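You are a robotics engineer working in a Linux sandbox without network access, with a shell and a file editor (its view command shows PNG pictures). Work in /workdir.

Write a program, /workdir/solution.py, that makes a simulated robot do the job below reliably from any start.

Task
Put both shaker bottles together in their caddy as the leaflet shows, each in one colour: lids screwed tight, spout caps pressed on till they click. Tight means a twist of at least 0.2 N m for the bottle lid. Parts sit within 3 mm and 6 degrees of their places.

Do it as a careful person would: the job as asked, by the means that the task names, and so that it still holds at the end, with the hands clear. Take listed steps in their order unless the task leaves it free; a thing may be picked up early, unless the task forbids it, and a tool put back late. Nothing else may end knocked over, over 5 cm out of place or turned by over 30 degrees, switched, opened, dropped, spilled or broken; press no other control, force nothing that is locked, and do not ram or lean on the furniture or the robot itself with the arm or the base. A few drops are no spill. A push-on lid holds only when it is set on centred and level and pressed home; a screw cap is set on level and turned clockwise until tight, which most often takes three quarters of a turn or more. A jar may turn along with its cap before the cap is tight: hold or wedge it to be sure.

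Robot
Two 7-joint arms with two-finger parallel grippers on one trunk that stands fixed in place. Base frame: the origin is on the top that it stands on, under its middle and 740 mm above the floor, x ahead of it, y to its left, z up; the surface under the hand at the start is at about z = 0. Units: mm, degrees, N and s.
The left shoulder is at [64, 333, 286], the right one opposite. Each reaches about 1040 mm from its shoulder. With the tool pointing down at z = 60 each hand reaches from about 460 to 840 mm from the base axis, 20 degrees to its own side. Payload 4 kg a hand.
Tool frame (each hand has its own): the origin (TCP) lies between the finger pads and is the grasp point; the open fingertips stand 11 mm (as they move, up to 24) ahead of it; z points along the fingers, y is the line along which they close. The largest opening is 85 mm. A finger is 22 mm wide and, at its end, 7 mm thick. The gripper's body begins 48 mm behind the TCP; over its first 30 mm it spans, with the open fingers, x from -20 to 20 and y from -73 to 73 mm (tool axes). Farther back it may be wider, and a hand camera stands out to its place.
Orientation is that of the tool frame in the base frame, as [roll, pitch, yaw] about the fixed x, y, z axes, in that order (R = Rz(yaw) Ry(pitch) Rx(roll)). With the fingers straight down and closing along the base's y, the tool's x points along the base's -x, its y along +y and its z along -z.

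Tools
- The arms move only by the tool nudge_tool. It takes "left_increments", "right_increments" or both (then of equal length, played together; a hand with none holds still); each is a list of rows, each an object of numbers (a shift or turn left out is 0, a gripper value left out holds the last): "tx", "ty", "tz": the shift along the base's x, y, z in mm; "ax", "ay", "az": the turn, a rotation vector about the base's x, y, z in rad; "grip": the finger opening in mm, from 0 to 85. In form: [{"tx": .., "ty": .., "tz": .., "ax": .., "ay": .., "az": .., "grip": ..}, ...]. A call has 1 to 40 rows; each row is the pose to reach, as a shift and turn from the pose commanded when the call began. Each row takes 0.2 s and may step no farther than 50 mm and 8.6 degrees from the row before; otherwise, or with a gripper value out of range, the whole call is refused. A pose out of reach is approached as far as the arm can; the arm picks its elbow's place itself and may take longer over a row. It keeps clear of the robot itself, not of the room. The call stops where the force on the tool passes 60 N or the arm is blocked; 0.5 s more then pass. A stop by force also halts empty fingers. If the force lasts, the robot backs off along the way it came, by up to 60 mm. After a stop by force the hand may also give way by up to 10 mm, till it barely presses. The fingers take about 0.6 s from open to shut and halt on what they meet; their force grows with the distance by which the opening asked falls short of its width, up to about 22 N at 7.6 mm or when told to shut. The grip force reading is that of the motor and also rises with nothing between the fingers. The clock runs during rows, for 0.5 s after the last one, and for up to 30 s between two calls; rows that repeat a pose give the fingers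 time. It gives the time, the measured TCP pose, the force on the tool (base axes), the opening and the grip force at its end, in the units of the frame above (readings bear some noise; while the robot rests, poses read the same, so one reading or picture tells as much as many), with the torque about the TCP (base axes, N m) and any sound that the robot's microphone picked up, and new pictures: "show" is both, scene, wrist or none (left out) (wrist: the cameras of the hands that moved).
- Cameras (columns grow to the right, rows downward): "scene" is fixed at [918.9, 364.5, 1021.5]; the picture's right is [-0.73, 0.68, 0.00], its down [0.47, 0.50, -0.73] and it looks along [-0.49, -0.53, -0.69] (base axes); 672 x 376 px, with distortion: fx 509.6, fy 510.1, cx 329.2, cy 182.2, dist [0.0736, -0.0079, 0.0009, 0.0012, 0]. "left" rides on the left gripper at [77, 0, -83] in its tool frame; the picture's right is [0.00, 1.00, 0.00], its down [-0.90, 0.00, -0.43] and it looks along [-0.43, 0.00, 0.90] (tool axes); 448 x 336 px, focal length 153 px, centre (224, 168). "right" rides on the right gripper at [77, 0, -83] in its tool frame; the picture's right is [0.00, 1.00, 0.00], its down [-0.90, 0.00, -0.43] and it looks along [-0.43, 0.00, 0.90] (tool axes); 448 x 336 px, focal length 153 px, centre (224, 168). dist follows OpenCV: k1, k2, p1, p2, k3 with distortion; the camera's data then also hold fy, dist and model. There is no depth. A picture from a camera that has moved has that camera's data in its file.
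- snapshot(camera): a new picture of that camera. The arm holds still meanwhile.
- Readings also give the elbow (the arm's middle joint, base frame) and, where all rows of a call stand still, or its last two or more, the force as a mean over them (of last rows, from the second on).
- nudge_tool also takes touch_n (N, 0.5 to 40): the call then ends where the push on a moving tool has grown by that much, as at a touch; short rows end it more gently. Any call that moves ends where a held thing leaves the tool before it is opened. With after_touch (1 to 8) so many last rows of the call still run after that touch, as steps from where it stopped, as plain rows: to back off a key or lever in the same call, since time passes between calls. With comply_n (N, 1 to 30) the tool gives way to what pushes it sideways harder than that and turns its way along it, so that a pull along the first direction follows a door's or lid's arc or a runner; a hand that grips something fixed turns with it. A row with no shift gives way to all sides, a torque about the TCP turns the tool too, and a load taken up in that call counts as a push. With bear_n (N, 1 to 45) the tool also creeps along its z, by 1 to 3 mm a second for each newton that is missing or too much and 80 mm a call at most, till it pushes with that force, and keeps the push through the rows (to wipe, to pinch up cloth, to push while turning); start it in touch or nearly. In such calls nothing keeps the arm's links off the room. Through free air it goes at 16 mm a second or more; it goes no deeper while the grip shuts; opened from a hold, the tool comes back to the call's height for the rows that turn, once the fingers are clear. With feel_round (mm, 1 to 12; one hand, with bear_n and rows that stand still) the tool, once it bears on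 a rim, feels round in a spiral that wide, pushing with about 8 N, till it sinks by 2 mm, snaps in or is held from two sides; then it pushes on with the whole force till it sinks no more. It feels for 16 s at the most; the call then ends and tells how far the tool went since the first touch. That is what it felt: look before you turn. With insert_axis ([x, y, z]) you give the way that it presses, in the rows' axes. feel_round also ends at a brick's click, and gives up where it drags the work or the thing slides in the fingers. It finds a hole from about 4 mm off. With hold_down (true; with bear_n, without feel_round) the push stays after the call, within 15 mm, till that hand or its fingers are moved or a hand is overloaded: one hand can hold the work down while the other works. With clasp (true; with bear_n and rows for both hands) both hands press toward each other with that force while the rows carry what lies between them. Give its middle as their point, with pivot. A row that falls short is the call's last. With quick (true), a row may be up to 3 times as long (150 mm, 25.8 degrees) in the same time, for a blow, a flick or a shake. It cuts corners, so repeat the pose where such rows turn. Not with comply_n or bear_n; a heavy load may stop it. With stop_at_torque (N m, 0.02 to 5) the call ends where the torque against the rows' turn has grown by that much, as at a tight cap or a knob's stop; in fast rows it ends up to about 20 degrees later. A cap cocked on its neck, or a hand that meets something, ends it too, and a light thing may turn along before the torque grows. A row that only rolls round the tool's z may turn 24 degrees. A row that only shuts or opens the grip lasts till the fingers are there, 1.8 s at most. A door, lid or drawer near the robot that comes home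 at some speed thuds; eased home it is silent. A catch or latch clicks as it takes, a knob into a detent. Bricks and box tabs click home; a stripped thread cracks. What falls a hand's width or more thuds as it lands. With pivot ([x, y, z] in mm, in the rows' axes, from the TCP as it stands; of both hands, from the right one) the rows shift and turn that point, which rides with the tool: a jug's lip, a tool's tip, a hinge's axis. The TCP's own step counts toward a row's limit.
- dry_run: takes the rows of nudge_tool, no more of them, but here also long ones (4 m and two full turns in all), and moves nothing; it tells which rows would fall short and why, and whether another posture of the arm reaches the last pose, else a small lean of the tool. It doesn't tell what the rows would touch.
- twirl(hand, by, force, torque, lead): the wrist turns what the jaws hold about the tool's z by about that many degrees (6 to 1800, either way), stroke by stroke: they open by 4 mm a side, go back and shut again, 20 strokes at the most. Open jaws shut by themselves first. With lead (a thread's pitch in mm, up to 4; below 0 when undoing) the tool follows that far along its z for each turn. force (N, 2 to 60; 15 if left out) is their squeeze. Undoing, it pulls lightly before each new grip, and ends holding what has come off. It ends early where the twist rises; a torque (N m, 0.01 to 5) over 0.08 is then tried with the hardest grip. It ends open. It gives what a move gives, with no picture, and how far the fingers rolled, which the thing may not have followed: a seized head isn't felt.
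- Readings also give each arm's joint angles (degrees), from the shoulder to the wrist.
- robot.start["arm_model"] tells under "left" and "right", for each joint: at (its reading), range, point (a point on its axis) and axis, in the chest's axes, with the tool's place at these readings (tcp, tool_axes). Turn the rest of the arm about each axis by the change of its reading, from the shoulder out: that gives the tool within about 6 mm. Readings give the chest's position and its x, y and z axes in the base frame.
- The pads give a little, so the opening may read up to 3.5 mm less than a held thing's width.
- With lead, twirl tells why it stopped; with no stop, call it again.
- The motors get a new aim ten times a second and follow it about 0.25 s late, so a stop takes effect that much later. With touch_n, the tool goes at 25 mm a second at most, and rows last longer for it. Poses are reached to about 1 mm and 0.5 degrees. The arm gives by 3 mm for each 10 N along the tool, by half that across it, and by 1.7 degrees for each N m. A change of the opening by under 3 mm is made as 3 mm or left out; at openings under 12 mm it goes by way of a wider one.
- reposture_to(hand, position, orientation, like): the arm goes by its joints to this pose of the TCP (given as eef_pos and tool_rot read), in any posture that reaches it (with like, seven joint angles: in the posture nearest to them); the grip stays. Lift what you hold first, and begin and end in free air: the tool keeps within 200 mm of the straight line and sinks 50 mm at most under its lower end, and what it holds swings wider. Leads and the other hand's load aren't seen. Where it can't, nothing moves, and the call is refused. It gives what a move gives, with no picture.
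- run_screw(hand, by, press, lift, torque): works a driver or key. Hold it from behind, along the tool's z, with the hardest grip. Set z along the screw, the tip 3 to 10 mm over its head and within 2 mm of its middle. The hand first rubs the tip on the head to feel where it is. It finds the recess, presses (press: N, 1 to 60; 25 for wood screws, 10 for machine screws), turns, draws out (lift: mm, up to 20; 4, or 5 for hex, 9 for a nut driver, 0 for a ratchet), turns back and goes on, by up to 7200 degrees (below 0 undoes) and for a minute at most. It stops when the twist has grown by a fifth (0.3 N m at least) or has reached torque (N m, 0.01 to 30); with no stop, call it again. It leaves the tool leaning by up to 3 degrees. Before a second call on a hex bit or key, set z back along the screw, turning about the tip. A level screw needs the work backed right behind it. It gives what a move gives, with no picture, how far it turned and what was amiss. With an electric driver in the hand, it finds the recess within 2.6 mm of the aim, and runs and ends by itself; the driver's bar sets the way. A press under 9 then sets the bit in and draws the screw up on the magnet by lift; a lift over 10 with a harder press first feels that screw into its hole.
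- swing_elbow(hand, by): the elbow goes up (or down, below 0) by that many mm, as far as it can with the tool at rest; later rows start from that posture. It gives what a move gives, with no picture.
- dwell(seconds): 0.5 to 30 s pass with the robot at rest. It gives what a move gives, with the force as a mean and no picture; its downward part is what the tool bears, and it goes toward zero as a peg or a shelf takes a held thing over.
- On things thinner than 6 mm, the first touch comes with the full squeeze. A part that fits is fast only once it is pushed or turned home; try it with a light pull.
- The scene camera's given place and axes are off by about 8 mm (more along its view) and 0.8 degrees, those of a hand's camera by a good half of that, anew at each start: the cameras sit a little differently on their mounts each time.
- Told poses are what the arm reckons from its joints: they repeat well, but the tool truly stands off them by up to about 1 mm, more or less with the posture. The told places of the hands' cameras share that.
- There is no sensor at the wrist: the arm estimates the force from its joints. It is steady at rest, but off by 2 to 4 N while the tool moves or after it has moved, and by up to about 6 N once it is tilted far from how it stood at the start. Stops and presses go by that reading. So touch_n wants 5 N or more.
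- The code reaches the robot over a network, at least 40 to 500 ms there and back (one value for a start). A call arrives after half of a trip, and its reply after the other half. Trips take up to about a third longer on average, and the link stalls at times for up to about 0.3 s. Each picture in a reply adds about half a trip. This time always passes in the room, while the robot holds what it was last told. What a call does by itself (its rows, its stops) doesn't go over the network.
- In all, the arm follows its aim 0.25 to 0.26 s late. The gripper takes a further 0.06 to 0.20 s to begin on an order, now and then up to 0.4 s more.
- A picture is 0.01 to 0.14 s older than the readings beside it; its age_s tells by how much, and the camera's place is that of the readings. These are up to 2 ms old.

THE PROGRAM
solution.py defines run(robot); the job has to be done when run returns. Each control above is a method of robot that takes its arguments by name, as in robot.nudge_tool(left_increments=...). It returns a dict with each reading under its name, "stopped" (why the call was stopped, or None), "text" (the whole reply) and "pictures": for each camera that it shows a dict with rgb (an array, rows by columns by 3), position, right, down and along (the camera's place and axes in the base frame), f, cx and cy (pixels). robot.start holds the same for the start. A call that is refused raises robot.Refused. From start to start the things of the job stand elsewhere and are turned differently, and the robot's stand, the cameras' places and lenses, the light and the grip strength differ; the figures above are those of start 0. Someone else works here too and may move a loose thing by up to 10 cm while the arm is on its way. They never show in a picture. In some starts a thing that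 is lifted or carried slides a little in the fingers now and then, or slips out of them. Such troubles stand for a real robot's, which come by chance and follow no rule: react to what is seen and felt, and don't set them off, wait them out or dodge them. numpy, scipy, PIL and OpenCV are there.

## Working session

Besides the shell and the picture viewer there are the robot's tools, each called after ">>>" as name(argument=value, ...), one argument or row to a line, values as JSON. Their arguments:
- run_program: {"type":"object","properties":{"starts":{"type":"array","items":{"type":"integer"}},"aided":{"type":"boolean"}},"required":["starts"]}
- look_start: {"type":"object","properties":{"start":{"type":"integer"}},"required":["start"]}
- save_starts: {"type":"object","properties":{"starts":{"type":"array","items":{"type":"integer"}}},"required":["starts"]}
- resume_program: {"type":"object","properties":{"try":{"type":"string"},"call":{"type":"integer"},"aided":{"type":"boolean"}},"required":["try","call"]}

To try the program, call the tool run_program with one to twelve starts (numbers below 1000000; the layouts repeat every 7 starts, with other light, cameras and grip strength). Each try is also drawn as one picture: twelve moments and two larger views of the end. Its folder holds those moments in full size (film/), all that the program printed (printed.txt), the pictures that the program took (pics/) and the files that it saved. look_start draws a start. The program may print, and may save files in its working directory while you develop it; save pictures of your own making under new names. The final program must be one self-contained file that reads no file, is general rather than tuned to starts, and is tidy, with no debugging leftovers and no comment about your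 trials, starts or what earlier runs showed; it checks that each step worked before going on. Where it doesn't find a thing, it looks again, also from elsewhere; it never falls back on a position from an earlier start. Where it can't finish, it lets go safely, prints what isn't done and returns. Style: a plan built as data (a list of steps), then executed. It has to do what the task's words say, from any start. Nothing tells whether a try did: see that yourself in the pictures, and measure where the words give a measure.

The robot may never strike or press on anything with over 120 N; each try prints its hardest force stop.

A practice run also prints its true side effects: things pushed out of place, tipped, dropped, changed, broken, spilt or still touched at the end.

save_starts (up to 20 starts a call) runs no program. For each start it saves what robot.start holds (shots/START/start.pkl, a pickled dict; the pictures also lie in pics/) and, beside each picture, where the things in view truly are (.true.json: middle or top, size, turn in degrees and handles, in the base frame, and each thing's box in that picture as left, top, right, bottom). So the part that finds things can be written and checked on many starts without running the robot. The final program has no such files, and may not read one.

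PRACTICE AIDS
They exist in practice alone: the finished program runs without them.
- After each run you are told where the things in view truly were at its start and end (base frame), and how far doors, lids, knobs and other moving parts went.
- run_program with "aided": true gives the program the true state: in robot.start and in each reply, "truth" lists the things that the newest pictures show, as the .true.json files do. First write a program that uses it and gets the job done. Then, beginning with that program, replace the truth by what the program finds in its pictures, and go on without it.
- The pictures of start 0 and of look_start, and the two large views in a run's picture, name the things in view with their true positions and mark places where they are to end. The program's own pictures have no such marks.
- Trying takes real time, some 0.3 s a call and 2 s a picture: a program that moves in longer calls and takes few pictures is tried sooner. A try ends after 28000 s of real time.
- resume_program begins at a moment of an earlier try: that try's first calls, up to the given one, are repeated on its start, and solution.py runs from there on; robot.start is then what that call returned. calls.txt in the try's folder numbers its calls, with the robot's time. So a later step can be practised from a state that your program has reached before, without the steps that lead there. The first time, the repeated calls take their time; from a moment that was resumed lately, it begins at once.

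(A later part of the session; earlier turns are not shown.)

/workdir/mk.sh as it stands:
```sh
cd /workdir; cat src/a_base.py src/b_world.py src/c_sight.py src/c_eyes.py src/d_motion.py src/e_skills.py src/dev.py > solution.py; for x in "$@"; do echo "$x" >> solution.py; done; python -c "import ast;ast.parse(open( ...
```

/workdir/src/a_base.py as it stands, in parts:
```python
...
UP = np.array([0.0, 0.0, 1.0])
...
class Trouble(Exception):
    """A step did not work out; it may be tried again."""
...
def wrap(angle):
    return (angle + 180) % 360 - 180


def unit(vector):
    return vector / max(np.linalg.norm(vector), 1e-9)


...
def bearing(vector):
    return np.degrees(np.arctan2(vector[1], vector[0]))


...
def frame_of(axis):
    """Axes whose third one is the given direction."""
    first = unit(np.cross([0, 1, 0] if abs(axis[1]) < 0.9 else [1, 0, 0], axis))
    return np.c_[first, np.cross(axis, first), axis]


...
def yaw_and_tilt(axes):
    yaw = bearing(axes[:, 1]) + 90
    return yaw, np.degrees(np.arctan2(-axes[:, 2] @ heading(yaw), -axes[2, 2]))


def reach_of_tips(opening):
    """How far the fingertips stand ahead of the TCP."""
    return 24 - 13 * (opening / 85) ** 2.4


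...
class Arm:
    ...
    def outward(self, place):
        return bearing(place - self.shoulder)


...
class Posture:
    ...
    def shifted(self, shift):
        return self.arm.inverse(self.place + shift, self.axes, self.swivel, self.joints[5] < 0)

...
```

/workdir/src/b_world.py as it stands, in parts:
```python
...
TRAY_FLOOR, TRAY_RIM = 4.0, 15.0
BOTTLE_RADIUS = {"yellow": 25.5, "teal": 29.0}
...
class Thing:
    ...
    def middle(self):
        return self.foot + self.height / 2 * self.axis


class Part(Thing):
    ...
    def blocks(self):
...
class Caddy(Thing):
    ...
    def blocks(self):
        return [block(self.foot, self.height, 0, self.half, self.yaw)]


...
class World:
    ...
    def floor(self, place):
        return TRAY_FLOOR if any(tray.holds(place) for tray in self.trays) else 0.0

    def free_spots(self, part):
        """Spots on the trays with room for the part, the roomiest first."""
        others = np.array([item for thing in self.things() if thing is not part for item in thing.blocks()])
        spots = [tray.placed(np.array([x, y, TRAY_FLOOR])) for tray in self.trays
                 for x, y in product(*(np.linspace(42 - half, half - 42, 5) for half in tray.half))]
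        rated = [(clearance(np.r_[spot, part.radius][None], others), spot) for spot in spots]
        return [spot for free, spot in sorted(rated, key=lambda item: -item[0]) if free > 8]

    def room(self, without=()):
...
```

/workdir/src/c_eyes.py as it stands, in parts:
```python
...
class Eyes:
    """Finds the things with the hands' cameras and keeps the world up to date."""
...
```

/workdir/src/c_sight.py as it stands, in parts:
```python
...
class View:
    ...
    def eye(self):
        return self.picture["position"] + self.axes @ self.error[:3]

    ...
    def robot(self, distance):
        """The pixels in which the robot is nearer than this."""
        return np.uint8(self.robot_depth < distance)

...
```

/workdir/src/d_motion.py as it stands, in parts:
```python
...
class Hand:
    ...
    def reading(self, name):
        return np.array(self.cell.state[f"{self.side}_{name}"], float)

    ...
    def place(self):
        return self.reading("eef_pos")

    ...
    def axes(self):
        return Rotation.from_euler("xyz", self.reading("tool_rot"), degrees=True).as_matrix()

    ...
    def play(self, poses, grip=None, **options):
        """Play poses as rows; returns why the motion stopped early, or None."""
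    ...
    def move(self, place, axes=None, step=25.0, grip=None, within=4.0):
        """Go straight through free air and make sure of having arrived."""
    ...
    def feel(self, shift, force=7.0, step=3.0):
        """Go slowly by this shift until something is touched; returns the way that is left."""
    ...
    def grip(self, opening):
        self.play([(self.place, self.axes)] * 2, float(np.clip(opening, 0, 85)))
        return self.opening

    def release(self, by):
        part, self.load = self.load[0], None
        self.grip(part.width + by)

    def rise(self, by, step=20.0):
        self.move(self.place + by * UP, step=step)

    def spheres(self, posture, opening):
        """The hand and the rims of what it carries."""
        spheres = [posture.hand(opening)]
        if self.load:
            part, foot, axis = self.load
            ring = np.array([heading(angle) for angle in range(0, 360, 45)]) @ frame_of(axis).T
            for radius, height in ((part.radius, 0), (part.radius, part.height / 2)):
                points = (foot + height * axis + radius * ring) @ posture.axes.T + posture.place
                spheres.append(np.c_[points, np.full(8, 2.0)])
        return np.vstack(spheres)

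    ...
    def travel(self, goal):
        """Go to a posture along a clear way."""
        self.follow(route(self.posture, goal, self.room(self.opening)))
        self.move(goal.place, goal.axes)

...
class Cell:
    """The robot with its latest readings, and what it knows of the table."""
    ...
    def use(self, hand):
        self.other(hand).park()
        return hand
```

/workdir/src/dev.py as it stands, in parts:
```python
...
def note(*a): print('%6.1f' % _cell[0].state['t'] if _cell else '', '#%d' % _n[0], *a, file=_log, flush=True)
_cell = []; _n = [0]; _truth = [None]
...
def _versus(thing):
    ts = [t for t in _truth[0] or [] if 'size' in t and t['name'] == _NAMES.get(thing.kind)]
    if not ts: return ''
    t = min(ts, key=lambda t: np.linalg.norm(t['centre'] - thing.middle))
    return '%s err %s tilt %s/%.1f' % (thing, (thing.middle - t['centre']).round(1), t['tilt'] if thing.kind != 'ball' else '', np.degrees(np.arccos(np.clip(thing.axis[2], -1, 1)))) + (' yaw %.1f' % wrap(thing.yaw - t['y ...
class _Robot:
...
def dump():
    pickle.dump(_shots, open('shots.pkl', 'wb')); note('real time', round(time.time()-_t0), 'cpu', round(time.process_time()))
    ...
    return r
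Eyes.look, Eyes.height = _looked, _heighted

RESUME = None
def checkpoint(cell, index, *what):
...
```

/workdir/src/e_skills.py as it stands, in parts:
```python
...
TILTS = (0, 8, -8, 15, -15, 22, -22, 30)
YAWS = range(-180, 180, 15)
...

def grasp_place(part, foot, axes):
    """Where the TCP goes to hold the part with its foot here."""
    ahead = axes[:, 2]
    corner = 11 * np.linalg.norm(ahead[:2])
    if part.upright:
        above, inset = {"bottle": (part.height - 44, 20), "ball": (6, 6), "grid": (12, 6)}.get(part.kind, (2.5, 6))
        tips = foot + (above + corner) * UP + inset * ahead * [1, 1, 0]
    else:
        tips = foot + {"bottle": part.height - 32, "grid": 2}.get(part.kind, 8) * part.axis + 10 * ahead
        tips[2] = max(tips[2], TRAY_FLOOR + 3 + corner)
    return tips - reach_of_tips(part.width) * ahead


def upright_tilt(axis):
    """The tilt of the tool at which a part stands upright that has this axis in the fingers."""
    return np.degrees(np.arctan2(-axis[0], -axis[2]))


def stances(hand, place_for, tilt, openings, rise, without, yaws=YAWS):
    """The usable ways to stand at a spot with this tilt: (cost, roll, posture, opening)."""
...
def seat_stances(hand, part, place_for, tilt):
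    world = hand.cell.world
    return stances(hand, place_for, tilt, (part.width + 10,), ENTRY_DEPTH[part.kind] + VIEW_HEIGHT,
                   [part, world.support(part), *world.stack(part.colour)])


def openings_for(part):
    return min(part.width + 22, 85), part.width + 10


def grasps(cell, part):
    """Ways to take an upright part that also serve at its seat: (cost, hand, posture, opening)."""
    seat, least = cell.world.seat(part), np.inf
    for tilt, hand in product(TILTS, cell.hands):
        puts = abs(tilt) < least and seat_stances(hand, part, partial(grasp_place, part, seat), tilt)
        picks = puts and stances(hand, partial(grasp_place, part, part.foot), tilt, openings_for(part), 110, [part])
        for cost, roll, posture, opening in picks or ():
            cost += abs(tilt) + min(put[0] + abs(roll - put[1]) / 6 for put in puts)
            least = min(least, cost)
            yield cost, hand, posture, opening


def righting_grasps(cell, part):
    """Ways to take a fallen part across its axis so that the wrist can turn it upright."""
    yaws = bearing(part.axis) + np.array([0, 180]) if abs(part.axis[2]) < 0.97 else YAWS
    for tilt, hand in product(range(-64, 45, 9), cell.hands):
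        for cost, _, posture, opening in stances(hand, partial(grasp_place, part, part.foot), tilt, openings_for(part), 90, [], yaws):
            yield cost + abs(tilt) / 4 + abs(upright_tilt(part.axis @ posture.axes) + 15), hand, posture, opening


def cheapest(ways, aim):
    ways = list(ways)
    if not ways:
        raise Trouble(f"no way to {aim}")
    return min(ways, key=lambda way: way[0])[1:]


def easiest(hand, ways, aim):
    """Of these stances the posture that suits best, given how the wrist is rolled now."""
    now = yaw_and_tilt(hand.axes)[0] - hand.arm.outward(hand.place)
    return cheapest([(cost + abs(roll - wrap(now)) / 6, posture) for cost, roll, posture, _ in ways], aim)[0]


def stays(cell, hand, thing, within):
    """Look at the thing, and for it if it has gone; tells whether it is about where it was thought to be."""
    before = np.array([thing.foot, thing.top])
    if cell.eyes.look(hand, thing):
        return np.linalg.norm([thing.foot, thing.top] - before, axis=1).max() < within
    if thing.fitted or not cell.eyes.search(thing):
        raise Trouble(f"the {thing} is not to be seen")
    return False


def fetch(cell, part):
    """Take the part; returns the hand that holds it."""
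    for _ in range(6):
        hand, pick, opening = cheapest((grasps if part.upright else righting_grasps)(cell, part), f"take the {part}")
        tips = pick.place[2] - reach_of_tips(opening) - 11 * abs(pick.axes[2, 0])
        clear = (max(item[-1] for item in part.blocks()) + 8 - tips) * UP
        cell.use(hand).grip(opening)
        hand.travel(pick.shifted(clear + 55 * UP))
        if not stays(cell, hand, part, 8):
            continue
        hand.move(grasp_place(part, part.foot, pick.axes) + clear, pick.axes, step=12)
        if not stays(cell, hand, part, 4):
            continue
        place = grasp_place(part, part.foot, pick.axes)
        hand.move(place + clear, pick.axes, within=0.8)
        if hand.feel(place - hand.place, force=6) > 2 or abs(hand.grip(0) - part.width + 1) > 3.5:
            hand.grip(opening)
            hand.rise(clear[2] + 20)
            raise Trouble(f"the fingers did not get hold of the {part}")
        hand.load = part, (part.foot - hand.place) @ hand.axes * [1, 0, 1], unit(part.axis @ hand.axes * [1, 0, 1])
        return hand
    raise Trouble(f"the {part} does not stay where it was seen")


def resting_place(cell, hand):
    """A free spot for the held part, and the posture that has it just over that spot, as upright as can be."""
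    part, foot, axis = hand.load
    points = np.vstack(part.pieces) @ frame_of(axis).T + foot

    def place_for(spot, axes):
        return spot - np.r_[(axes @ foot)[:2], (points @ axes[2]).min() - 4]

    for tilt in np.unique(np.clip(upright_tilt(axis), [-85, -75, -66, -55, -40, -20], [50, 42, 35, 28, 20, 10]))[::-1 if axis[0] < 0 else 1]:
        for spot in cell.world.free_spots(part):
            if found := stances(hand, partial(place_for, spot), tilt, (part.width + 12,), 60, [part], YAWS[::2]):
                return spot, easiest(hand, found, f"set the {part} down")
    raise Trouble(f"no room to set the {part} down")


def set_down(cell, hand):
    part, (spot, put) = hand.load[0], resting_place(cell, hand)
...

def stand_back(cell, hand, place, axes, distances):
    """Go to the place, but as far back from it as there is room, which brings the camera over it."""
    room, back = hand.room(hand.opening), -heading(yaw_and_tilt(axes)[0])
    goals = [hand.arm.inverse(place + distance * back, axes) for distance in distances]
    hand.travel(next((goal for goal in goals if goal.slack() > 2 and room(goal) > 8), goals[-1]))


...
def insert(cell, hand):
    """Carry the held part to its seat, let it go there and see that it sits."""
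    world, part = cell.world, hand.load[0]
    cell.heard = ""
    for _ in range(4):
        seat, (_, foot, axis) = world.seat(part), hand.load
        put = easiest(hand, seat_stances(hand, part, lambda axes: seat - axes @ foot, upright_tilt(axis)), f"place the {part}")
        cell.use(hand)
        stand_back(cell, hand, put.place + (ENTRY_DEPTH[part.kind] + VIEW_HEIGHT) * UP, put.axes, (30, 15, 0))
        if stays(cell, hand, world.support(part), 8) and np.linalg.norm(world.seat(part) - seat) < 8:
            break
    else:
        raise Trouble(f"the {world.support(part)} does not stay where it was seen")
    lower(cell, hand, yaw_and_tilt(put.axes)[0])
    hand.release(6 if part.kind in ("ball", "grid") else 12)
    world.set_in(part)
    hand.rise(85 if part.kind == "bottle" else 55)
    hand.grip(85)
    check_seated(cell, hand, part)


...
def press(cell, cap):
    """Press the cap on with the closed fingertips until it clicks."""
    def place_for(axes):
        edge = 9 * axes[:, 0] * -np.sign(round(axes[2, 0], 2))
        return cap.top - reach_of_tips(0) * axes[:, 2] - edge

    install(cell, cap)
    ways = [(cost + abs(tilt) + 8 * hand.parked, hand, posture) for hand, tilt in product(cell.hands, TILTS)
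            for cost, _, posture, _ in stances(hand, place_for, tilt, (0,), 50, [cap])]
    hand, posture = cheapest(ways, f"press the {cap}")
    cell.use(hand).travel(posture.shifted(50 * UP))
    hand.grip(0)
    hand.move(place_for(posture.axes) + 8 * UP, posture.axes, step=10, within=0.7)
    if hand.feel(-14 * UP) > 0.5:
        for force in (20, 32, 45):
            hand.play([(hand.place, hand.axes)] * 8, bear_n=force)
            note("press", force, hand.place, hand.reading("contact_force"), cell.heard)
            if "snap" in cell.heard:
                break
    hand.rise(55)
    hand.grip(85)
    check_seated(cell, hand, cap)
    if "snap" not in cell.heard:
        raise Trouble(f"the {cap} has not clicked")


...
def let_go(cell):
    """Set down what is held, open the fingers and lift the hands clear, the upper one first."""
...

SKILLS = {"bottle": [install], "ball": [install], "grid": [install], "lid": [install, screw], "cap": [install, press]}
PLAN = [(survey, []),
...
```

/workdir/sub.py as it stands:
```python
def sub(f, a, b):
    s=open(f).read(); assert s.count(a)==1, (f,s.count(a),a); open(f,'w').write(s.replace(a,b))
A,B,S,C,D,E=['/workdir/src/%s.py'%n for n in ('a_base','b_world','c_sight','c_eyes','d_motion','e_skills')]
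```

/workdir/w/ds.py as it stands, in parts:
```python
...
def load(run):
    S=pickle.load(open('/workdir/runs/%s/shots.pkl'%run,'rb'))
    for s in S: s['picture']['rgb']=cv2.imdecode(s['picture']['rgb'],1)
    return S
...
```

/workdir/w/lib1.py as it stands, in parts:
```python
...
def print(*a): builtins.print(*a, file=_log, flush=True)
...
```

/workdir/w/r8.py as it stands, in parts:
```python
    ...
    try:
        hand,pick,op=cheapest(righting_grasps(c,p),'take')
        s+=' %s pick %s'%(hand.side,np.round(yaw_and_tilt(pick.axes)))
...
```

```bash
cd /workdir && python - <<'EOF'
from sub import *
s=open(E).read()
a=s.index('def grasp_place'); b=s.index('def upright_tilt')
s=s[:a]+'''def grasp_place(part, foot, axes):
    """Where the TCP goes to hold the upright part with its foot here."""
    above, inset = {"bottle": (part.height - 44, 20), "ball": (6, 6), "grid": (12, 6)}.get(part.kind, (2.5, 6))
    ahead = axes[:, 2]
    tips = foot + (above + 11 * np.linalg.norm(ahead[:2])) * UP + inset * ahead * [1, 1, 0]
    return tips - reach_of_tips(part.width) * ahead


def fallen_grasp_place(part, height, axes):
    """Where the TCP goes to hold a fallen part at this height along its axis."""
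    ahead = axes[:, 2]
    tips = part.foot + height * part.axis + 10 * ahead
    tips[2] = max(tips[2], TRAY_FLOOR + 3 + 11 * np.linalg.norm(ahead[:2]))
    return tips - reach_of_tips(part.width) * ahead


'''+s[b:]
a=s.index('def grasps'); b=s.index('def cheapest')
s=s[:a]+'''def grasps(cell, part):
    """Ways to take an upright part that also serve at its seat: (cost, hand, posture, opening)."""
    least = np.inf
    for higher, tilt, hand in product((0, 7), TILTS, cell.hands):
        foot, seat = part.foot + higher * UP, cell.world.seat(part) + higher * UP
        puts = 6 * higher + abs(tilt) < least and seat_stances(hand, part, partial(grasp_place, part, seat), tilt)
        picks = puts and stances(hand, partial(grasp_place, part, foot), tilt, openings_for(part), 110, [part])
        for cost, roll, posture, opening in picks or ():
            cost += 6 * higher + abs(tilt) + min(put[0] + abs(roll - put[1]) / 6 for put in puts)
            least = min(least, cost)
            yield cost, hand, posture, opening


def righting_grasps(cell, part):
    """Ways to take a fallen part across its axis so that the wrist can turn it upright."""
    yaws = bearing(part.axis) + np.array([0, 180]) if abs(part.axis[2]) < 0.97 else YAWS
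    heights = {"bottle": (part.height - 32, part.height / 2, 22), "grid": (2,)}.get(part.kind, (8,))
    for height, tilt, hand in product(heights, range(-64, 45, 9), cell.hands):
        place_for = partial(fallen_grasp_place, part, height)
        for cost, _, posture, opening in stances(hand, place_for, tilt, openings_for(part), 90, [], yaws):
            cost += abs(tilt) / 4 + abs(upright_tilt(part.axis @ posture.axes) + 15) + heights[0] - height
            yield cost, hand, posture, opening


'''+s[b:]
a=s.index('def fetch'); b=s.index('def stand_back')
s=s[:a]+'''def fetch(cell, part):
    """Take the part; returns the hand that holds it."""
    for _ in range(6):
        ways = list((grasps if part.upright else righting_grasps)(cell, part))
        part.disturbed |= not ways
        hand, pick, opening = cheapest(ways, f"take the {part}")
        tips = pick.place[2] - reach_of_tips(opening) - 11 * abs(pick.axes[2, 0])
        offset, clear = pick.place - part.foot, (max(item[-1] for item in part.blocks()) + 8 - tips) * UP
        cell.use(hand).grip(opening)
        hand.travel(pick.shifted(clear + 55 * UP))
        if not stays(cell, hand, part, 8):
            continue
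        hand.move(part.foot + offset + clear, pick.axes, step=12)
        if not stays(cell, hand, part, 4):
            continue
        hand.move(part.foot + offset + clear, pick.axes, within=0.8)
        if hand.feel(part.foot + offset - hand.place, force=6) > 2 or abs(hand.grip(0) - part.width + 1) > 3.5:
            hand.grip(opening)
            hand.rise(clear[2] + 20)
            raise Trouble(f"the fingers did not get hold of the {part}")
        hand.load = part, (part.foot - hand.place) @ hand.axes * [1, 0, 1], unit(part.axis @ hand.axes * [1, 0, 1])
        return hand
    raise Trouble(f"the {part} does not stay where it was seen")


def resting_tilts(part, axis):
    """The tool's tilts at which to set the part down, the best first; a bottle that would topple is laid flat."""
    upright = upright_tilt(axis)
    tilts = list(dict.fromkeys(np.clip(upright, [-85, -75, -66, -55, -40, -20], [50, 42, 35, 28, 20, 10])))
    if part.kind == "bottle":
        return [tilt for tilt in tilts if abs(tilt - upright) < 16] + [upright - np.copysign(90, upright)]
    return tilts


def resting_place(cell, hand):
    """A free spot for the held part, and the posture that has it just over that spot."""
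    part, foot, axis = hand.load
    points = np.vstack(part.pieces) @ frame_of(axis).T + foot

    def place_for(spot, axes):
        return spot - np.r_[(axes @ points.mean(axis=0))[:2], (points @ axes[2]).min() - 4]

    for tilt, spot in product(resting_tilts(part, axis), cell.world.free_spots(part)):
        if found := stances(hand, partial(place_for, spot), tilt, (part.width + 12,), 60, [part], YAWS[::2]):
            return spot, cheapest(found, f"set the {part} down")[1]
    raise Trouble(f"no room to set the {part} down")


def set_down(cell, hand):
    part, (spot, put) = hand.load[0], resting_place(cell, hand)
    cell.use(hand).travel(put.shifted(40 * UP))
    hand.feel(-50 * UP, force=5)
    hand.release(12)
    part.foot, part.frame, part.disturbed = spot, np.eye(3), True
    hand.rise(60, step=10)


'''+s[b:]
a=s.index('def easiest'); b=s.index('def stays')
s=s[:a]+s[b:]
s=s.replace('''        put = easiest(hand, seat_stances(hand, part, lambda axes: seat - axes @ foot, upright_tilt(axis)), f"place the {part}")
''','''        now = wrap(yaw_and_tilt(hand.axes)[0] - hand.arm.outward(hand.place))
        puts = seat_stances(hand, part, lambda axes: seat - axes @ foot, upright_tilt(axis))
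        put, = cheapest([(cost + abs(roll - now) / 6, put) for cost, roll, put, _ in puts], f"place the {part}")
''')
s=s.replace('''    ways = list(ways)
    if not ways:''','''    """The way that costs least, without its cost."""
    if not ways:''')
s=s.replace('''    if hand.feel(-14 * UP) > 0.5:
        for force in (20, 32, 45):
            hand.play([(hand.place, hand.axes)] * 8, bear_n=force)
            note("press", force, hand.place, hand.reading("contact_force"), cell.heard)
            if "snap" in cell.heard:
                break
''','''    touched = hand.feel(-14 * UP) > 0.5
    for force in (20, 32, 45) if touched else ():
        hand.play([(hand.place, hand.axes)] * 8, bear_n=force)
        note("press", force, hand.place, hand.reading("contact_force"), cell.heard)
        if "snap" in cell.heard:
            break
''')
a=s.index('SKILLS = ')
s=s[:a]+'''# The leaflet's steps in their order; within a step either colour may go first.
PLAN = [
    ("find all parts", survey, None),
    ("stand the bottles in the caddy", install, "bottle"),
    ("put a mixing ball into each bottle", install, "ball"),
    ("set the strainer grids in", install, "grid"),
    ("screw the lids tight", screw, "lid"),
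    ("press the spout caps on", press, "cap"),
    ("take the hands away", withdraw, None),
]


def carry_out(cell, skill, kind):
    """Do one step of the plan, starting afresh after a mishap; returns the parts for which it is not done."""
    pending = [[cell.world.parts[kind, colour]] for colour in BOTTLE_RADIUS] if kind else [[]]
    cell.failures = 0
    while pending and cell.failures < 6:
        try:
            checkpoint(cell, skill, pending[0])
            skill(cell, *pending[0])
            pending, cell.failures = pending[1:], 0
        except (Trouble, cell.robot.Refused) as trouble:
            print(f"Mishap: {trouble}")
            note("TROUBLE", trouble)
            let_go(cell)
            cell.failures += 1
            if cell.failures % 2 == 0:
                pending.reverse()
    return pending


def run(robot):
    cell = Cell(robot)
    for index, (_, skill, kind) in enumerate(PLAN):
        if pending := carry_out(cell, skill, kind):
            parts = "".join(f" ({part})" for parts in pending for part in parts)
            print("Not done: " + "; ".join([PLAN[index][0] + parts, *(step[0] for step in PLAN[index + 1:])]))
            return
    print("Both shakers stand assembled in the caddy.")
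'''
open(E,'w').write(s)
sub(D,'for radius, height in ((part.radius, 0), (part.radius, part.height / 2)):','for height in np.linspace(0, part.height, 3):')
sub(D,'height * axis + radius * ring','height * axis + part.radius * ring')
s=open('src/dev.py').read()
a=s.index('RESUME = None')
s=s[:a]+'''RESUME = None; SPOIL = {}; SKIP = ()
_ORDER = [(k, c) for k in ('bottle', 'ball', 'grid', 'lid', 'cap') for c in BOTTLE_RADIUS]
def checkpoint(cell, skill, parts):
    index = 1 + _ORDER.index((parts[0].kind, parts[0].colour)) if parts else 0 if skill is survey else 11
    note('STEP', index, skill.__name__, *parts)
    if cell.failures: return
    class P(pickle.Pickler):
        def persistent_id(self, o):
            if o is cell.robot: return 'robot'
            if o is cell.state: return 'state'
            if isinstance(o, type) and globals().get(o.__name__) is o and o.__module__ == __name__: return o.__name__
    f = io.BytesIO(); P(f).dump((cell, index, _n[0])); open('step%02d.bin' % index, 'wb').write(f.getvalue())
    if index in SPOIL: _spoil(cell, parts[0], *SPOIL.pop(index))
def _spoil(cell, part, t1, t2):
    global grasps, resting_tilts
    keep = grasps, resting_tilts
    grasps = lambda cell, part: [(w[0] + abs(t - t1), h, w[2], w[3]) for h in cell.hands for t in (t1, t1 * 0.7, t1 * 0.4, 0) for w in stances(h, partial(grasp_place, part, part.foot), t, openings_for(part), 110, [part])]
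    resting_tilts = lambda part, axis: [t2, t2 * 0.85, t2 * 0.7, t2 * 0.5]
    try:
        note('SPOIL', part); set_down(cell, fetch(cell, part)); note('SPOILT')
    finally: grasps, resting_tilts = keep
def begin(robot):
    if RESUME is None: return Cell(robot), 0
    class U(pickle.Unpickler):
        def persistent_load(self, n): return robot if n == 'robot' else robot.start if n == 'state' else globals()[n]
    cell, index, _n[0] = U(io.BytesIO(zlib.decompress(base64.b64decode(RESUME)))).load()
    return cell, index
def run(robot):
    cell, first = begin(_Robot(robot)); _cell[:] = [cell]
    try:
        for index, (name, skill, kind) in enumerate(PLAN):
            if index < (first + 1) // 2 or kind in SKIP: continue
            if 'finish' in SKIP and kind: skill = install
            if carry_out(cell, skill, kind):
                print('NOT DONE', name); note('NOT DONE'); break
        else: print('DONE')
    except Exception:
        note(traceback.format_exc()); print(traceback.format_exc())
    finally:
        dump()
'''
s=s.replace("Eyes.look, Eyes.height = _looked, _heighted","""_search = Eyes.search
def _searched(self, thing):
    r = _search(self, thing); note('SEARCH', r, _versus(thing), thing.foot, thing.axis.round(2).tolist(), thing.disturbed)
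    return r
Eyes.look, Eyes.height, Eyes.search = _looked, _heighted, _searched""")
open('src/dev.py','w').write(s)
EOF
cd w; sed -i 's/cheapest(righting_grasps(c,p),/cheapest(list(righting_grasps(c,p)),/' r8.py; python r8.py 0 8 bottle
```

```text
start34 yellow bottle tilt 99 at [ 168. -666.   34.] dir 6: right pick [  6. -19.] route True put [ 30. -28.] at [ 222. -669.    4.] residual 90 route True 0.5s
start29 yellow bottle tilt 99 at [ 135. -708.   34.] dir 1: right pick [ 1. 35.] route True put [ 30. -64.] at [ 229. -667.    4.] residual 0 route True 0.6s
start31 yellow bottle tilt 90 at [ 173. -730.   29.] dir 63: right pick [63. 26.] route True put [ 60. -64.] at [ 309. -641.    4.] residual 0 route True 0.6s
start34 yellow bottle tilt 90 at [ 161. -674.   29.] dir 152: right pick [152.  -1.] route True put [ 90. -75.] at [291.  -7.   4.] residual 16 route True 0.7s
start34 yellow bottle tilt 90 at [ 204. -685.   29.] dir -1: right pick [-1. 44.] route True put [210. -46.] at [ 222. -669.    4.] residual 0 route True 0.6s
start33 yellow bottle tilt 99 at [ 214. -628.   34.] dir -112: right pick [248.  26.] route True put [150. -73.] at [ 202. -617.    4.] residual 0 route True 0.6s
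start33 yellow bottle tilt 90 at [ 224. -617.   29.] dir -171: right pick [189.  26.] route True put [210. -64.] at [ 280. -617.    4.] residual 0 route True 0.5s
start30 yellow bottle tilt 90 at [206. -32.  29.] dir -24: left pick [-24.  -1.] route True put [-90.  -1.] at [179. -47.   4.] residual 90 route True 0.7s
start31 teal bottle tilt 99 at [ 189. -620.   39.] dir 82: left pick [262. -55.] route True FAIL no room to set the teal bottle down 0.5s
start30 teal bottle tilt 90 at [221. -62.  33.] dir -21: left pick [-21.  35.] route True put [150. -55.] at [219. -73.   4.] residual 0 route True 0.6s
_start0 teal bottle tilt 90 at [ 157. -562.   33.] dir -87: right pick [-87.  44.] route True put [  0. -46.] at [ 191. -640.    4.] residual 0 route True 0.4s
start30 teal bottle tilt 99 at [ 275. -144.   39.] dir -12: right pick [-12.  17.] route True put [120. -82.] at [219. -73.   4.] residual 0 route True 0.6s
start34 teal bottle tilt 90 at [ 185. -619.   33.] dir 6: right pick [ 6. 44.] route True put [  0. -46.] at [ 183. -643.    4.] residual 0 route True 0.5s
start31 teal bottle tilt 90 at [ 207. -579.   33.] dir 93: right pick [ 93. -10.] route True put [240. -85.] at [ 192. -642.    4.] residual 15 route True 0.4s
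start30 teal bottle tilt 99 at [ 193. -108.   39.] dir 149: left pick [149.   8.] route True put [-60.  -1.] at [219. -73.   4.] residual 90 route True 0.7s
start33 teal bottle tilt 90 at [ 229. -509.   33.] dir 133: right pick [-47.   8.] route True put [-60.   8.] at [ 241. -591.    4.] residual 90 route True 0.4s
```

```bash
cd /workdir && python - <<'EOF'
from sub import *
sub(E,'''    for tilt, spot in product(resting_tilts(part, axis), cell.world.free_spots(part)):
        if found := stances(hand, partial(place_for, spot), tilt, (part.width + 12,), 60, [part], YAWS[::2]):
''','''    yaws = yaw_and_tilt(hand.axes)[0] + np.arange(0, 360, 30)
    for tilt, spot in product(resting_tilts(part, axis), cell.world.free_spots(part)):
        if found := stances(hand, partial(place_for, spot), tilt, (part.width + 12,), 60, [part], yaws):
''')
sub(B,'''        """Spots on the trays with room for the part, the roomiest first."""''','''        """Spots on the trays with room for the part, the roomiest first, and the spot where it last was."""''')
sub(B,'''        return [spot for free, spot in sorted(rated, key=lambda item: -item[0]) if free > 8]
''','''        spots = [spot for free, spot in sorted(rated, key=lambda item: -item[0]) if free > 8]
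        return spots + [np.r_[part.middle[:2], self.floor(part.middle)]]
''')
EOF
sh mk.sh "SPOIL={1:(30,-40),2:(22,-30),5:(40,-66),7:(40,-50),8:(42,-75),9:(42,-48),10:(42,-72)}; SKIP=('finish','ball')"
```

```text
(no output)
```

>>> run_program(
  starts=[32,30,33,31],
  aided=true,
)

```text
start 32: the program ran to its end; ended at 5716 s after 2533 calls; force stops 0; side effects: none; picture: runs/025_start32/film.png
truly, at the start (base frame, mm): bottle caddy middle [195.0, -352.0, 17.0], turned 99.0 degrees; shaker bottle middle [172.0, -587.0, 62.0], turned 93.0 degrees; mixing ball middle [282.0, -582.0, 18.0], turned 93.0 degrees; strainer grid middle [227.0, -61.0, 17.0], turned 87.0 degrees; shaker bottle middle [176.0, -677.0, 52.0], turned 93.0 degrees; mixing ball middle [286.0, -672.0, 18.0], turned 93.0 degrees; strainer grid middle [232.0, 29.0, 17.0], turned 87.0 degrees; bottle lid middle [147.0, 33.0, 22.0], turned 87.0 degrees; spout cap middle [307.0, 24.0, 12.0], turned 87.0 degrees; bottle lid middle [143.0, -57.0, 22.0], turned 87.0 degrees; spout cap middle [302.0, -65.0, 12.0], turned 87.0 degrees; bottle tray middle [224.0, -629.0, 8.0], turned 93.0 degrees; napkin middle [49.0, -957.0, 18.0], its own corners [[84.0, -911.0, 1.0], [134.0, -979.0, 15.0], [20.0, -1058.0, 1.0], [-68.0, -847.0, 1.0]], 32% lying open
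truly, at the end (base frame, mm): bottle caddy middle [195.0, -352.0, 17.0], turned 99.0 degrees; shaker bottle middle [203.0, -401.0, 68.0], turned 122.0 degrees; mixing ball middle [282.0, -582.0, 18.0], turned 93.0 degrees; shaker bottle middle [187.0, -303.0, 58.0], turned -153.0 degrees; mixing ball middle [287.0, -672.0, 18.0], turned 93.0 degrees; bottle lid middle [203.0, -401.0, 138.0], turned -118.0 degrees; spout cap middle [203.0, -401.0, 155.0], turned 12.0 degrees; bottle lid middle [187.0, -303.0, 119.0], turned -37.0 degrees; spout cap middle [148.0, 28.0, 12.0], turned -45.0 degrees; bottle tray middle [224.0, -629.0, 8.0], turned 93.0 degrees; napkin middle [49.0, -957.0, 18.0], its own corners [[84.0, -911.0, 1.0], [134.0, -979.0, 15.0], [20.0, -1058.0, 1.0], [-68.0, -847.0, 1.0]], 32% lying open
Mishap: the yellow bottle does not stand up
Mishap: the yellow bottle does not stand up
Mishap: the yellow bottle does not stand up
Mishap: the yellow bottle does not stand up
Mishap: the yellow bottle does not stand up
Mishap: the yellow bottle does not stand up
Mishap: the yellow bottle does not stand up
Mishap: the yellow cap does not stand up
Mishap: the yellow cap does not stand up
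Mishap: the yellow cap does not stand up
Mishap: the yellow cap does not stand up
Mishap: the yellow cap does not go into its place
Mishap: the yellow cap does not stand up
Mishap: the yellow cap does not stand up
Mishap: the yellow cap does not stand up
NOT DONE press the spout caps on

start 30: the program ran to its end; ended at 657 s after 308 calls; force stops 0; side effects: none; picture: runs/025_start30/film.png
truly, at the start (base frame, mm): bottle caddy middle [205.0, -377.0, 17.0], turned -94.0 degrees; shaker bottle middle [229.0, -118.0, 62.0], turned -90.0 degrees; mixing ball middle [119.0, -118.0, 18.0], turned -90.0 degrees; strainer grid middle [161.0, -660.0, 17.0], turned -96.0 degrees; shaker bottle middle [229.0, -28.0, 52.0], turned -90.0 degrees; mixing ball middle [119.0, -28.0, 18.0], turned -90.0 degrees; strainer grid middle [151.0, -750.0, 17.0], turned -96.0 degrees; bottle lid middle [235.0, -759.0, 22.0], turned -96.0 degrees; spout cap middle [76.0, -741.0, 12.0], turned -96.0 degrees; bottle lid middle [245.0, -670.0, 22.0], turned -96.0 degrees; spout cap middle [86.0, -652.0, 12.0], turned -96.0 degrees; shaker leaflet middle [479.0, -355.0, 133.0], turned -85.0 degrees; bottle tray middle [179.0, -73.0, 8.0], turned -90.0 degrees
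truly, at the end (base frame, mm): bottle caddy middle [205.0, -377.0, 17.0], turned -94.0 degrees; shaker bottle middle [220.0, -100.0, 62.0], turned -13.0 degrees; mixing ball middle [119.0, -118.0, 18.0], turned -90.0 degrees; strainer grid middle [161.0, -660.0, 17.0], turned -96.0 degrees; shaker bottle middle [202.0, -428.0, 58.0], turned 123.0 degrees; mixing ball middle [119.0, -28.0, 18.0], turned -90.0 degrees; strainer grid middle [151.0, -750.0, 17.0], turned -96.0 degrees; bottle lid middle [235.0, -759.0, 22.0], turned -96.0 degrees; spout cap middle [76.0, -741.0, 12.0], turned -96.0 degrees; bottle lid middle [245.0, -670.0, 22.0], turned -96.0 degrees; spout cap middle [86.0, -652.0, 12.0], turned -96.0 degrees; napkin middle [351.0, 257.0, 18.0], its own corners [[315.0, 211.0, 1.0], [265.0, 279.0, 15.0], [380.0, 358.0, 1.0], [467.0, 148.0, 1.0]], 32% lying open; bottle tray middle [179.0, -73.0, 8.0], turned -90.0 degrees
Mishap: no clear way for the right arm
Mishap: no clear way for the right arm
Mishap: no clear way for the right arm
Mishap: no clear way for the right arm
Mishap: no clear way for the right arm
Mishap: no clear way for the right arm
NOT DONE stand the bottles in the caddy

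start 33: the program ran to its end; ended at 1360 s after 648 calls; force stops 0; side effects: none; picture: runs/025_start33/film.png
truly, at the start (base frame, mm): bottle caddy middle [214.0, -319.0, 17.0], turned 102.0 degrees; shaker bottle middle [230.0, -545.0, 62.0], turned 90.0 degrees; mixing ball middle [340.0, -545.0, 18.0], turned 90.0 degrees; strainer grid middle [293.0, 5.0, 17.0], turned 90.0 degrees; shaker bottle middle [230.0, -635.0, 52.0], turned 90.0 degrees; mixing ball middle [340.0, -635.0, 18.0], turned 90.0 degrees; strainer grid middle [293.0, 95.0, 17.0], turned 90.0 degrees; bottle lid middle [208.0, 94.0, 22.0], turned 90.0 degrees; spout cap middle [368.0, 95.0, 12.0], turned 90.0 degrees; bottle lid middle [208.0, 4.0, 22.0], turned 90.0 degrees; spout cap middle [368.0, 5.0, 12.0], turned 90.0 degrees; bottle tray middle [280.0, -590.0, 8.0], turned 90.0 degrees; bottle lid tray middle [283.0, 50.0, 8.0], turned 90.0 degrees
truly, at the end (base frame, mm): bottle caddy middle [214.0, -319.0, 17.0], turned 102.0 degrees; shaker bottle middle [252.0, -587.0, 33.0], turned -75.0 degrees; mixing ball middle [340.0, -545.0, 18.0], turned 90.0 degrees; strainer grid middle [293.0, 5.0, 17.0], turned 90.0 degrees; shaker bottle middle [203.0, -269.0, 58.0], turned 75.0 degrees; mixing ball middle [340.0, -635.0, 18.0], turned 90.0 degrees; strainer grid middle [293.0, 95.0, 17.0], turned 90.0 degrees; bottle lid middle [208.0, 94.0, 22.0], turned 90.0 degrees; spout cap middle [368.0, 95.0, 12.0], turned 90.0 degrees; bottle lid middle [208.0, 4.0, 22.0], turned 90.0 degrees; spout cap middle [368.0, 5.0, 12.0], turned 90.0 degrees; napkin middle [99.0, -907.0, 18.0], its own corners [[134.0, -861.0, 1.0], [184.0, -929.0, 15.0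], [70.0, -1008.0, 1.0], [-18.0, -797.0, 1.0]], 32% lying open; bottle tray middle [280.0, -590.0, 8.0], turned 90.0 degrees
Mishap: the fingers did not get hold of the teal bottle
Mishap: the fingers did not get hold of the teal bottle
Mishap: the teal bottle does not stand up
Mishap: the fingers did not get hold of the teal bottle
Mishap: the fingers did not get hold of the teal bottle
Mishap: the teal bottle does not stand up
NOT DONE stand the bottles in the caddy

start 31: the program ran to its end; ended at 2657 s after 1364 calls; force stops 0; side effects: none; picture: runs/025_start31/film.png
truly, at the start (base frame, mm): bottle caddy middle [222.0, -382.0, 17.0], turned 127.0 degrees; shaker bottle middle [180.0, -595.0, 62.0], turned 90.0 degrees; mixing ball middle [290.0, -595.0, 18.0], turned 90.0 degrees; strainer grid middle [237.0, -48.0, 17.0], turned 103.0 degrees; shaker bottle middle [180.0, -685.0, 52.0], turned 90.0 degrees; mixing ball middle [290.0, -685.0, 18.0], turned 90.0 degrees; strainer grid middle [218.0, 39.0, 17.0], turned 103.0 degrees; bottle lid middle [135.0, 21.0, 22.0], turned 103.0 degrees; spout cap middle [291.0, 56.0, 12.0], turned 103.0 degrees; bottle lid middle [155.0, -67.0, 22.0], turned 103.0 degrees; spout cap middle [311.0, -32.0, 12.0], turned 103.0 degrees; bottle tray middle [230.0, -640.0, 8.0], turned 90.0 degrees; napkin middle [49.0, -957.0, 18.0], its own corners [[84.0, -911.0, 1.0], [134.0, -979.0, 15.0], [20.0, -1058.0, 1.0], [-68.0, -847.0, 1.0]], 32% lying open; bottle lid tray middle [218.0, -7.0, 8.0], turned 103.0 degrees
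truly, at the end (base frame, mm): 
Mishap: the teal bottle has slipped out of the fingers
Mishap: no way to take the yellow cap
Mishap: the yellow cap does not go into its place
Mishap: the yellow cap does not stand up
Mishap: the yellow cap does not go into its place
Mishap: no way to take the yellow cap
Mishap: the yellow cap does not stand up
Mishap: the yellow cap does not go into its place
Mishap: the yellow cap does not stand up
NOT DONE press the spout caps on
```

```bash
cd /workdir; ls; ls src w runs | head -150; wc -l src/*.py; cat mk.sh st.sh res.sh
```

```text
mk.sh
pics
res.sh
runs
shots
solution.py
src
st.sh
start0
sub.py
w
runs:
002_start9
003_start2
004_start0
005_start0
006_start0
007_start7
008_start14
008_start21
009_start21
010_start21
011_start21
012_start21
013_start21
014_start21
015_start21
016_start21
017_start21
018_start21
019_start21
019_start23
019_start25
020_start21
021_start21
022_start21
022_start22
022_start23
023_start21
024_start0
024_start29
024_start30
024_start31
024_start32
024_start33
024_start34
024_start7
025_start30
025_start31
025_start32
025_start33

src:
a_base.py
b_world.py
c_eyes.py
c_sight.py
c_stub.py
d_motion.py
dev.py
e_skills.py

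w:
a.png
b.png
cal.pkl
ck.py
ds.py
e1.py
e10.py
e11.py
e2.py
e3.py
e4.py
e5.py
e6.py
e7.py
e8.py
e9.py
fake.py
geo.py
h1.py
h2.py
ik1.py
kin0.py
lib0.py
lib1.py
log.txt
m.py
m2.py
model.py
mont.py
o1.txt
o2.txt
p1.py
p2.py
p3.py
pe.py
q1.py
q10.py
q11.py
q12.py
q2.py
q3.py
q4.py
q5.py
q6.py
q7.py
q8.py
q9.py
r1.py
r2.py
r3.py
r4.pkl
r4.py
r5.py
r6.py
r7.py
r8.py
ref.pkl
ref2.pkl
s1.py
scenes.png
scenes2.png
src_ctx2
src_ctx4a
src_ctx5a
surv.pkl
t.py
v1.py
v2.py
v3.py
v4.py
wrists.png
  197 src/a_base.py
  229 src/b_world.py
  290 src/c_eyes.py
  183 src/c_sight.py
   75 src/c_stub.py
  221 src/d_motion.py
   91 src/dev.py
  420 src/e_skills.py
 1706 total
cd /workdir; cat src/a_base.py src/b_world.py src/c_sight.py src/c_eyes.py src/d_motion.py src/e_skills.py src/dev.py > solution.py; for x in "$@"; do echo "$x" >> solution.py; done; python -c "import ast;ast.parse(open('solution.py').read())"
# summary of runs: sh st.sh 024
for d in /workdir/runs/$1_*; do echo "== $d: $(tail -1 $d/log.txt)"; grep -h "TROUBLE\|doubt\|crack\|LOOK False\|NOT DONE\|Traceback\|HEARD\|left the tool" $d/log.txt | cut -c1-200; grep " lower " $d/log.txt | grep -v "\[0. 0. 0.\]" | cut -c1-150; sed -n '/STEP 1 /,$p' $d/log.txt | grep " found "; done
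# usage: sh res.sh RUN STEP [eyes]
cd /workdir; sh mk.sh "$3"; python - $1 $2 <<'PY'
import sys, zlib, base64
d=open('runs/%s/step%02d.bin'%(sys.argv[1],int(sys.argv[2])),'rb').read()
open('solution.py','a').write('\nRESUME = %r\n'%base64.b64encode(zlib.compress(d)))
PY
grep "STEP $2 " runs/$1/log.txt
```

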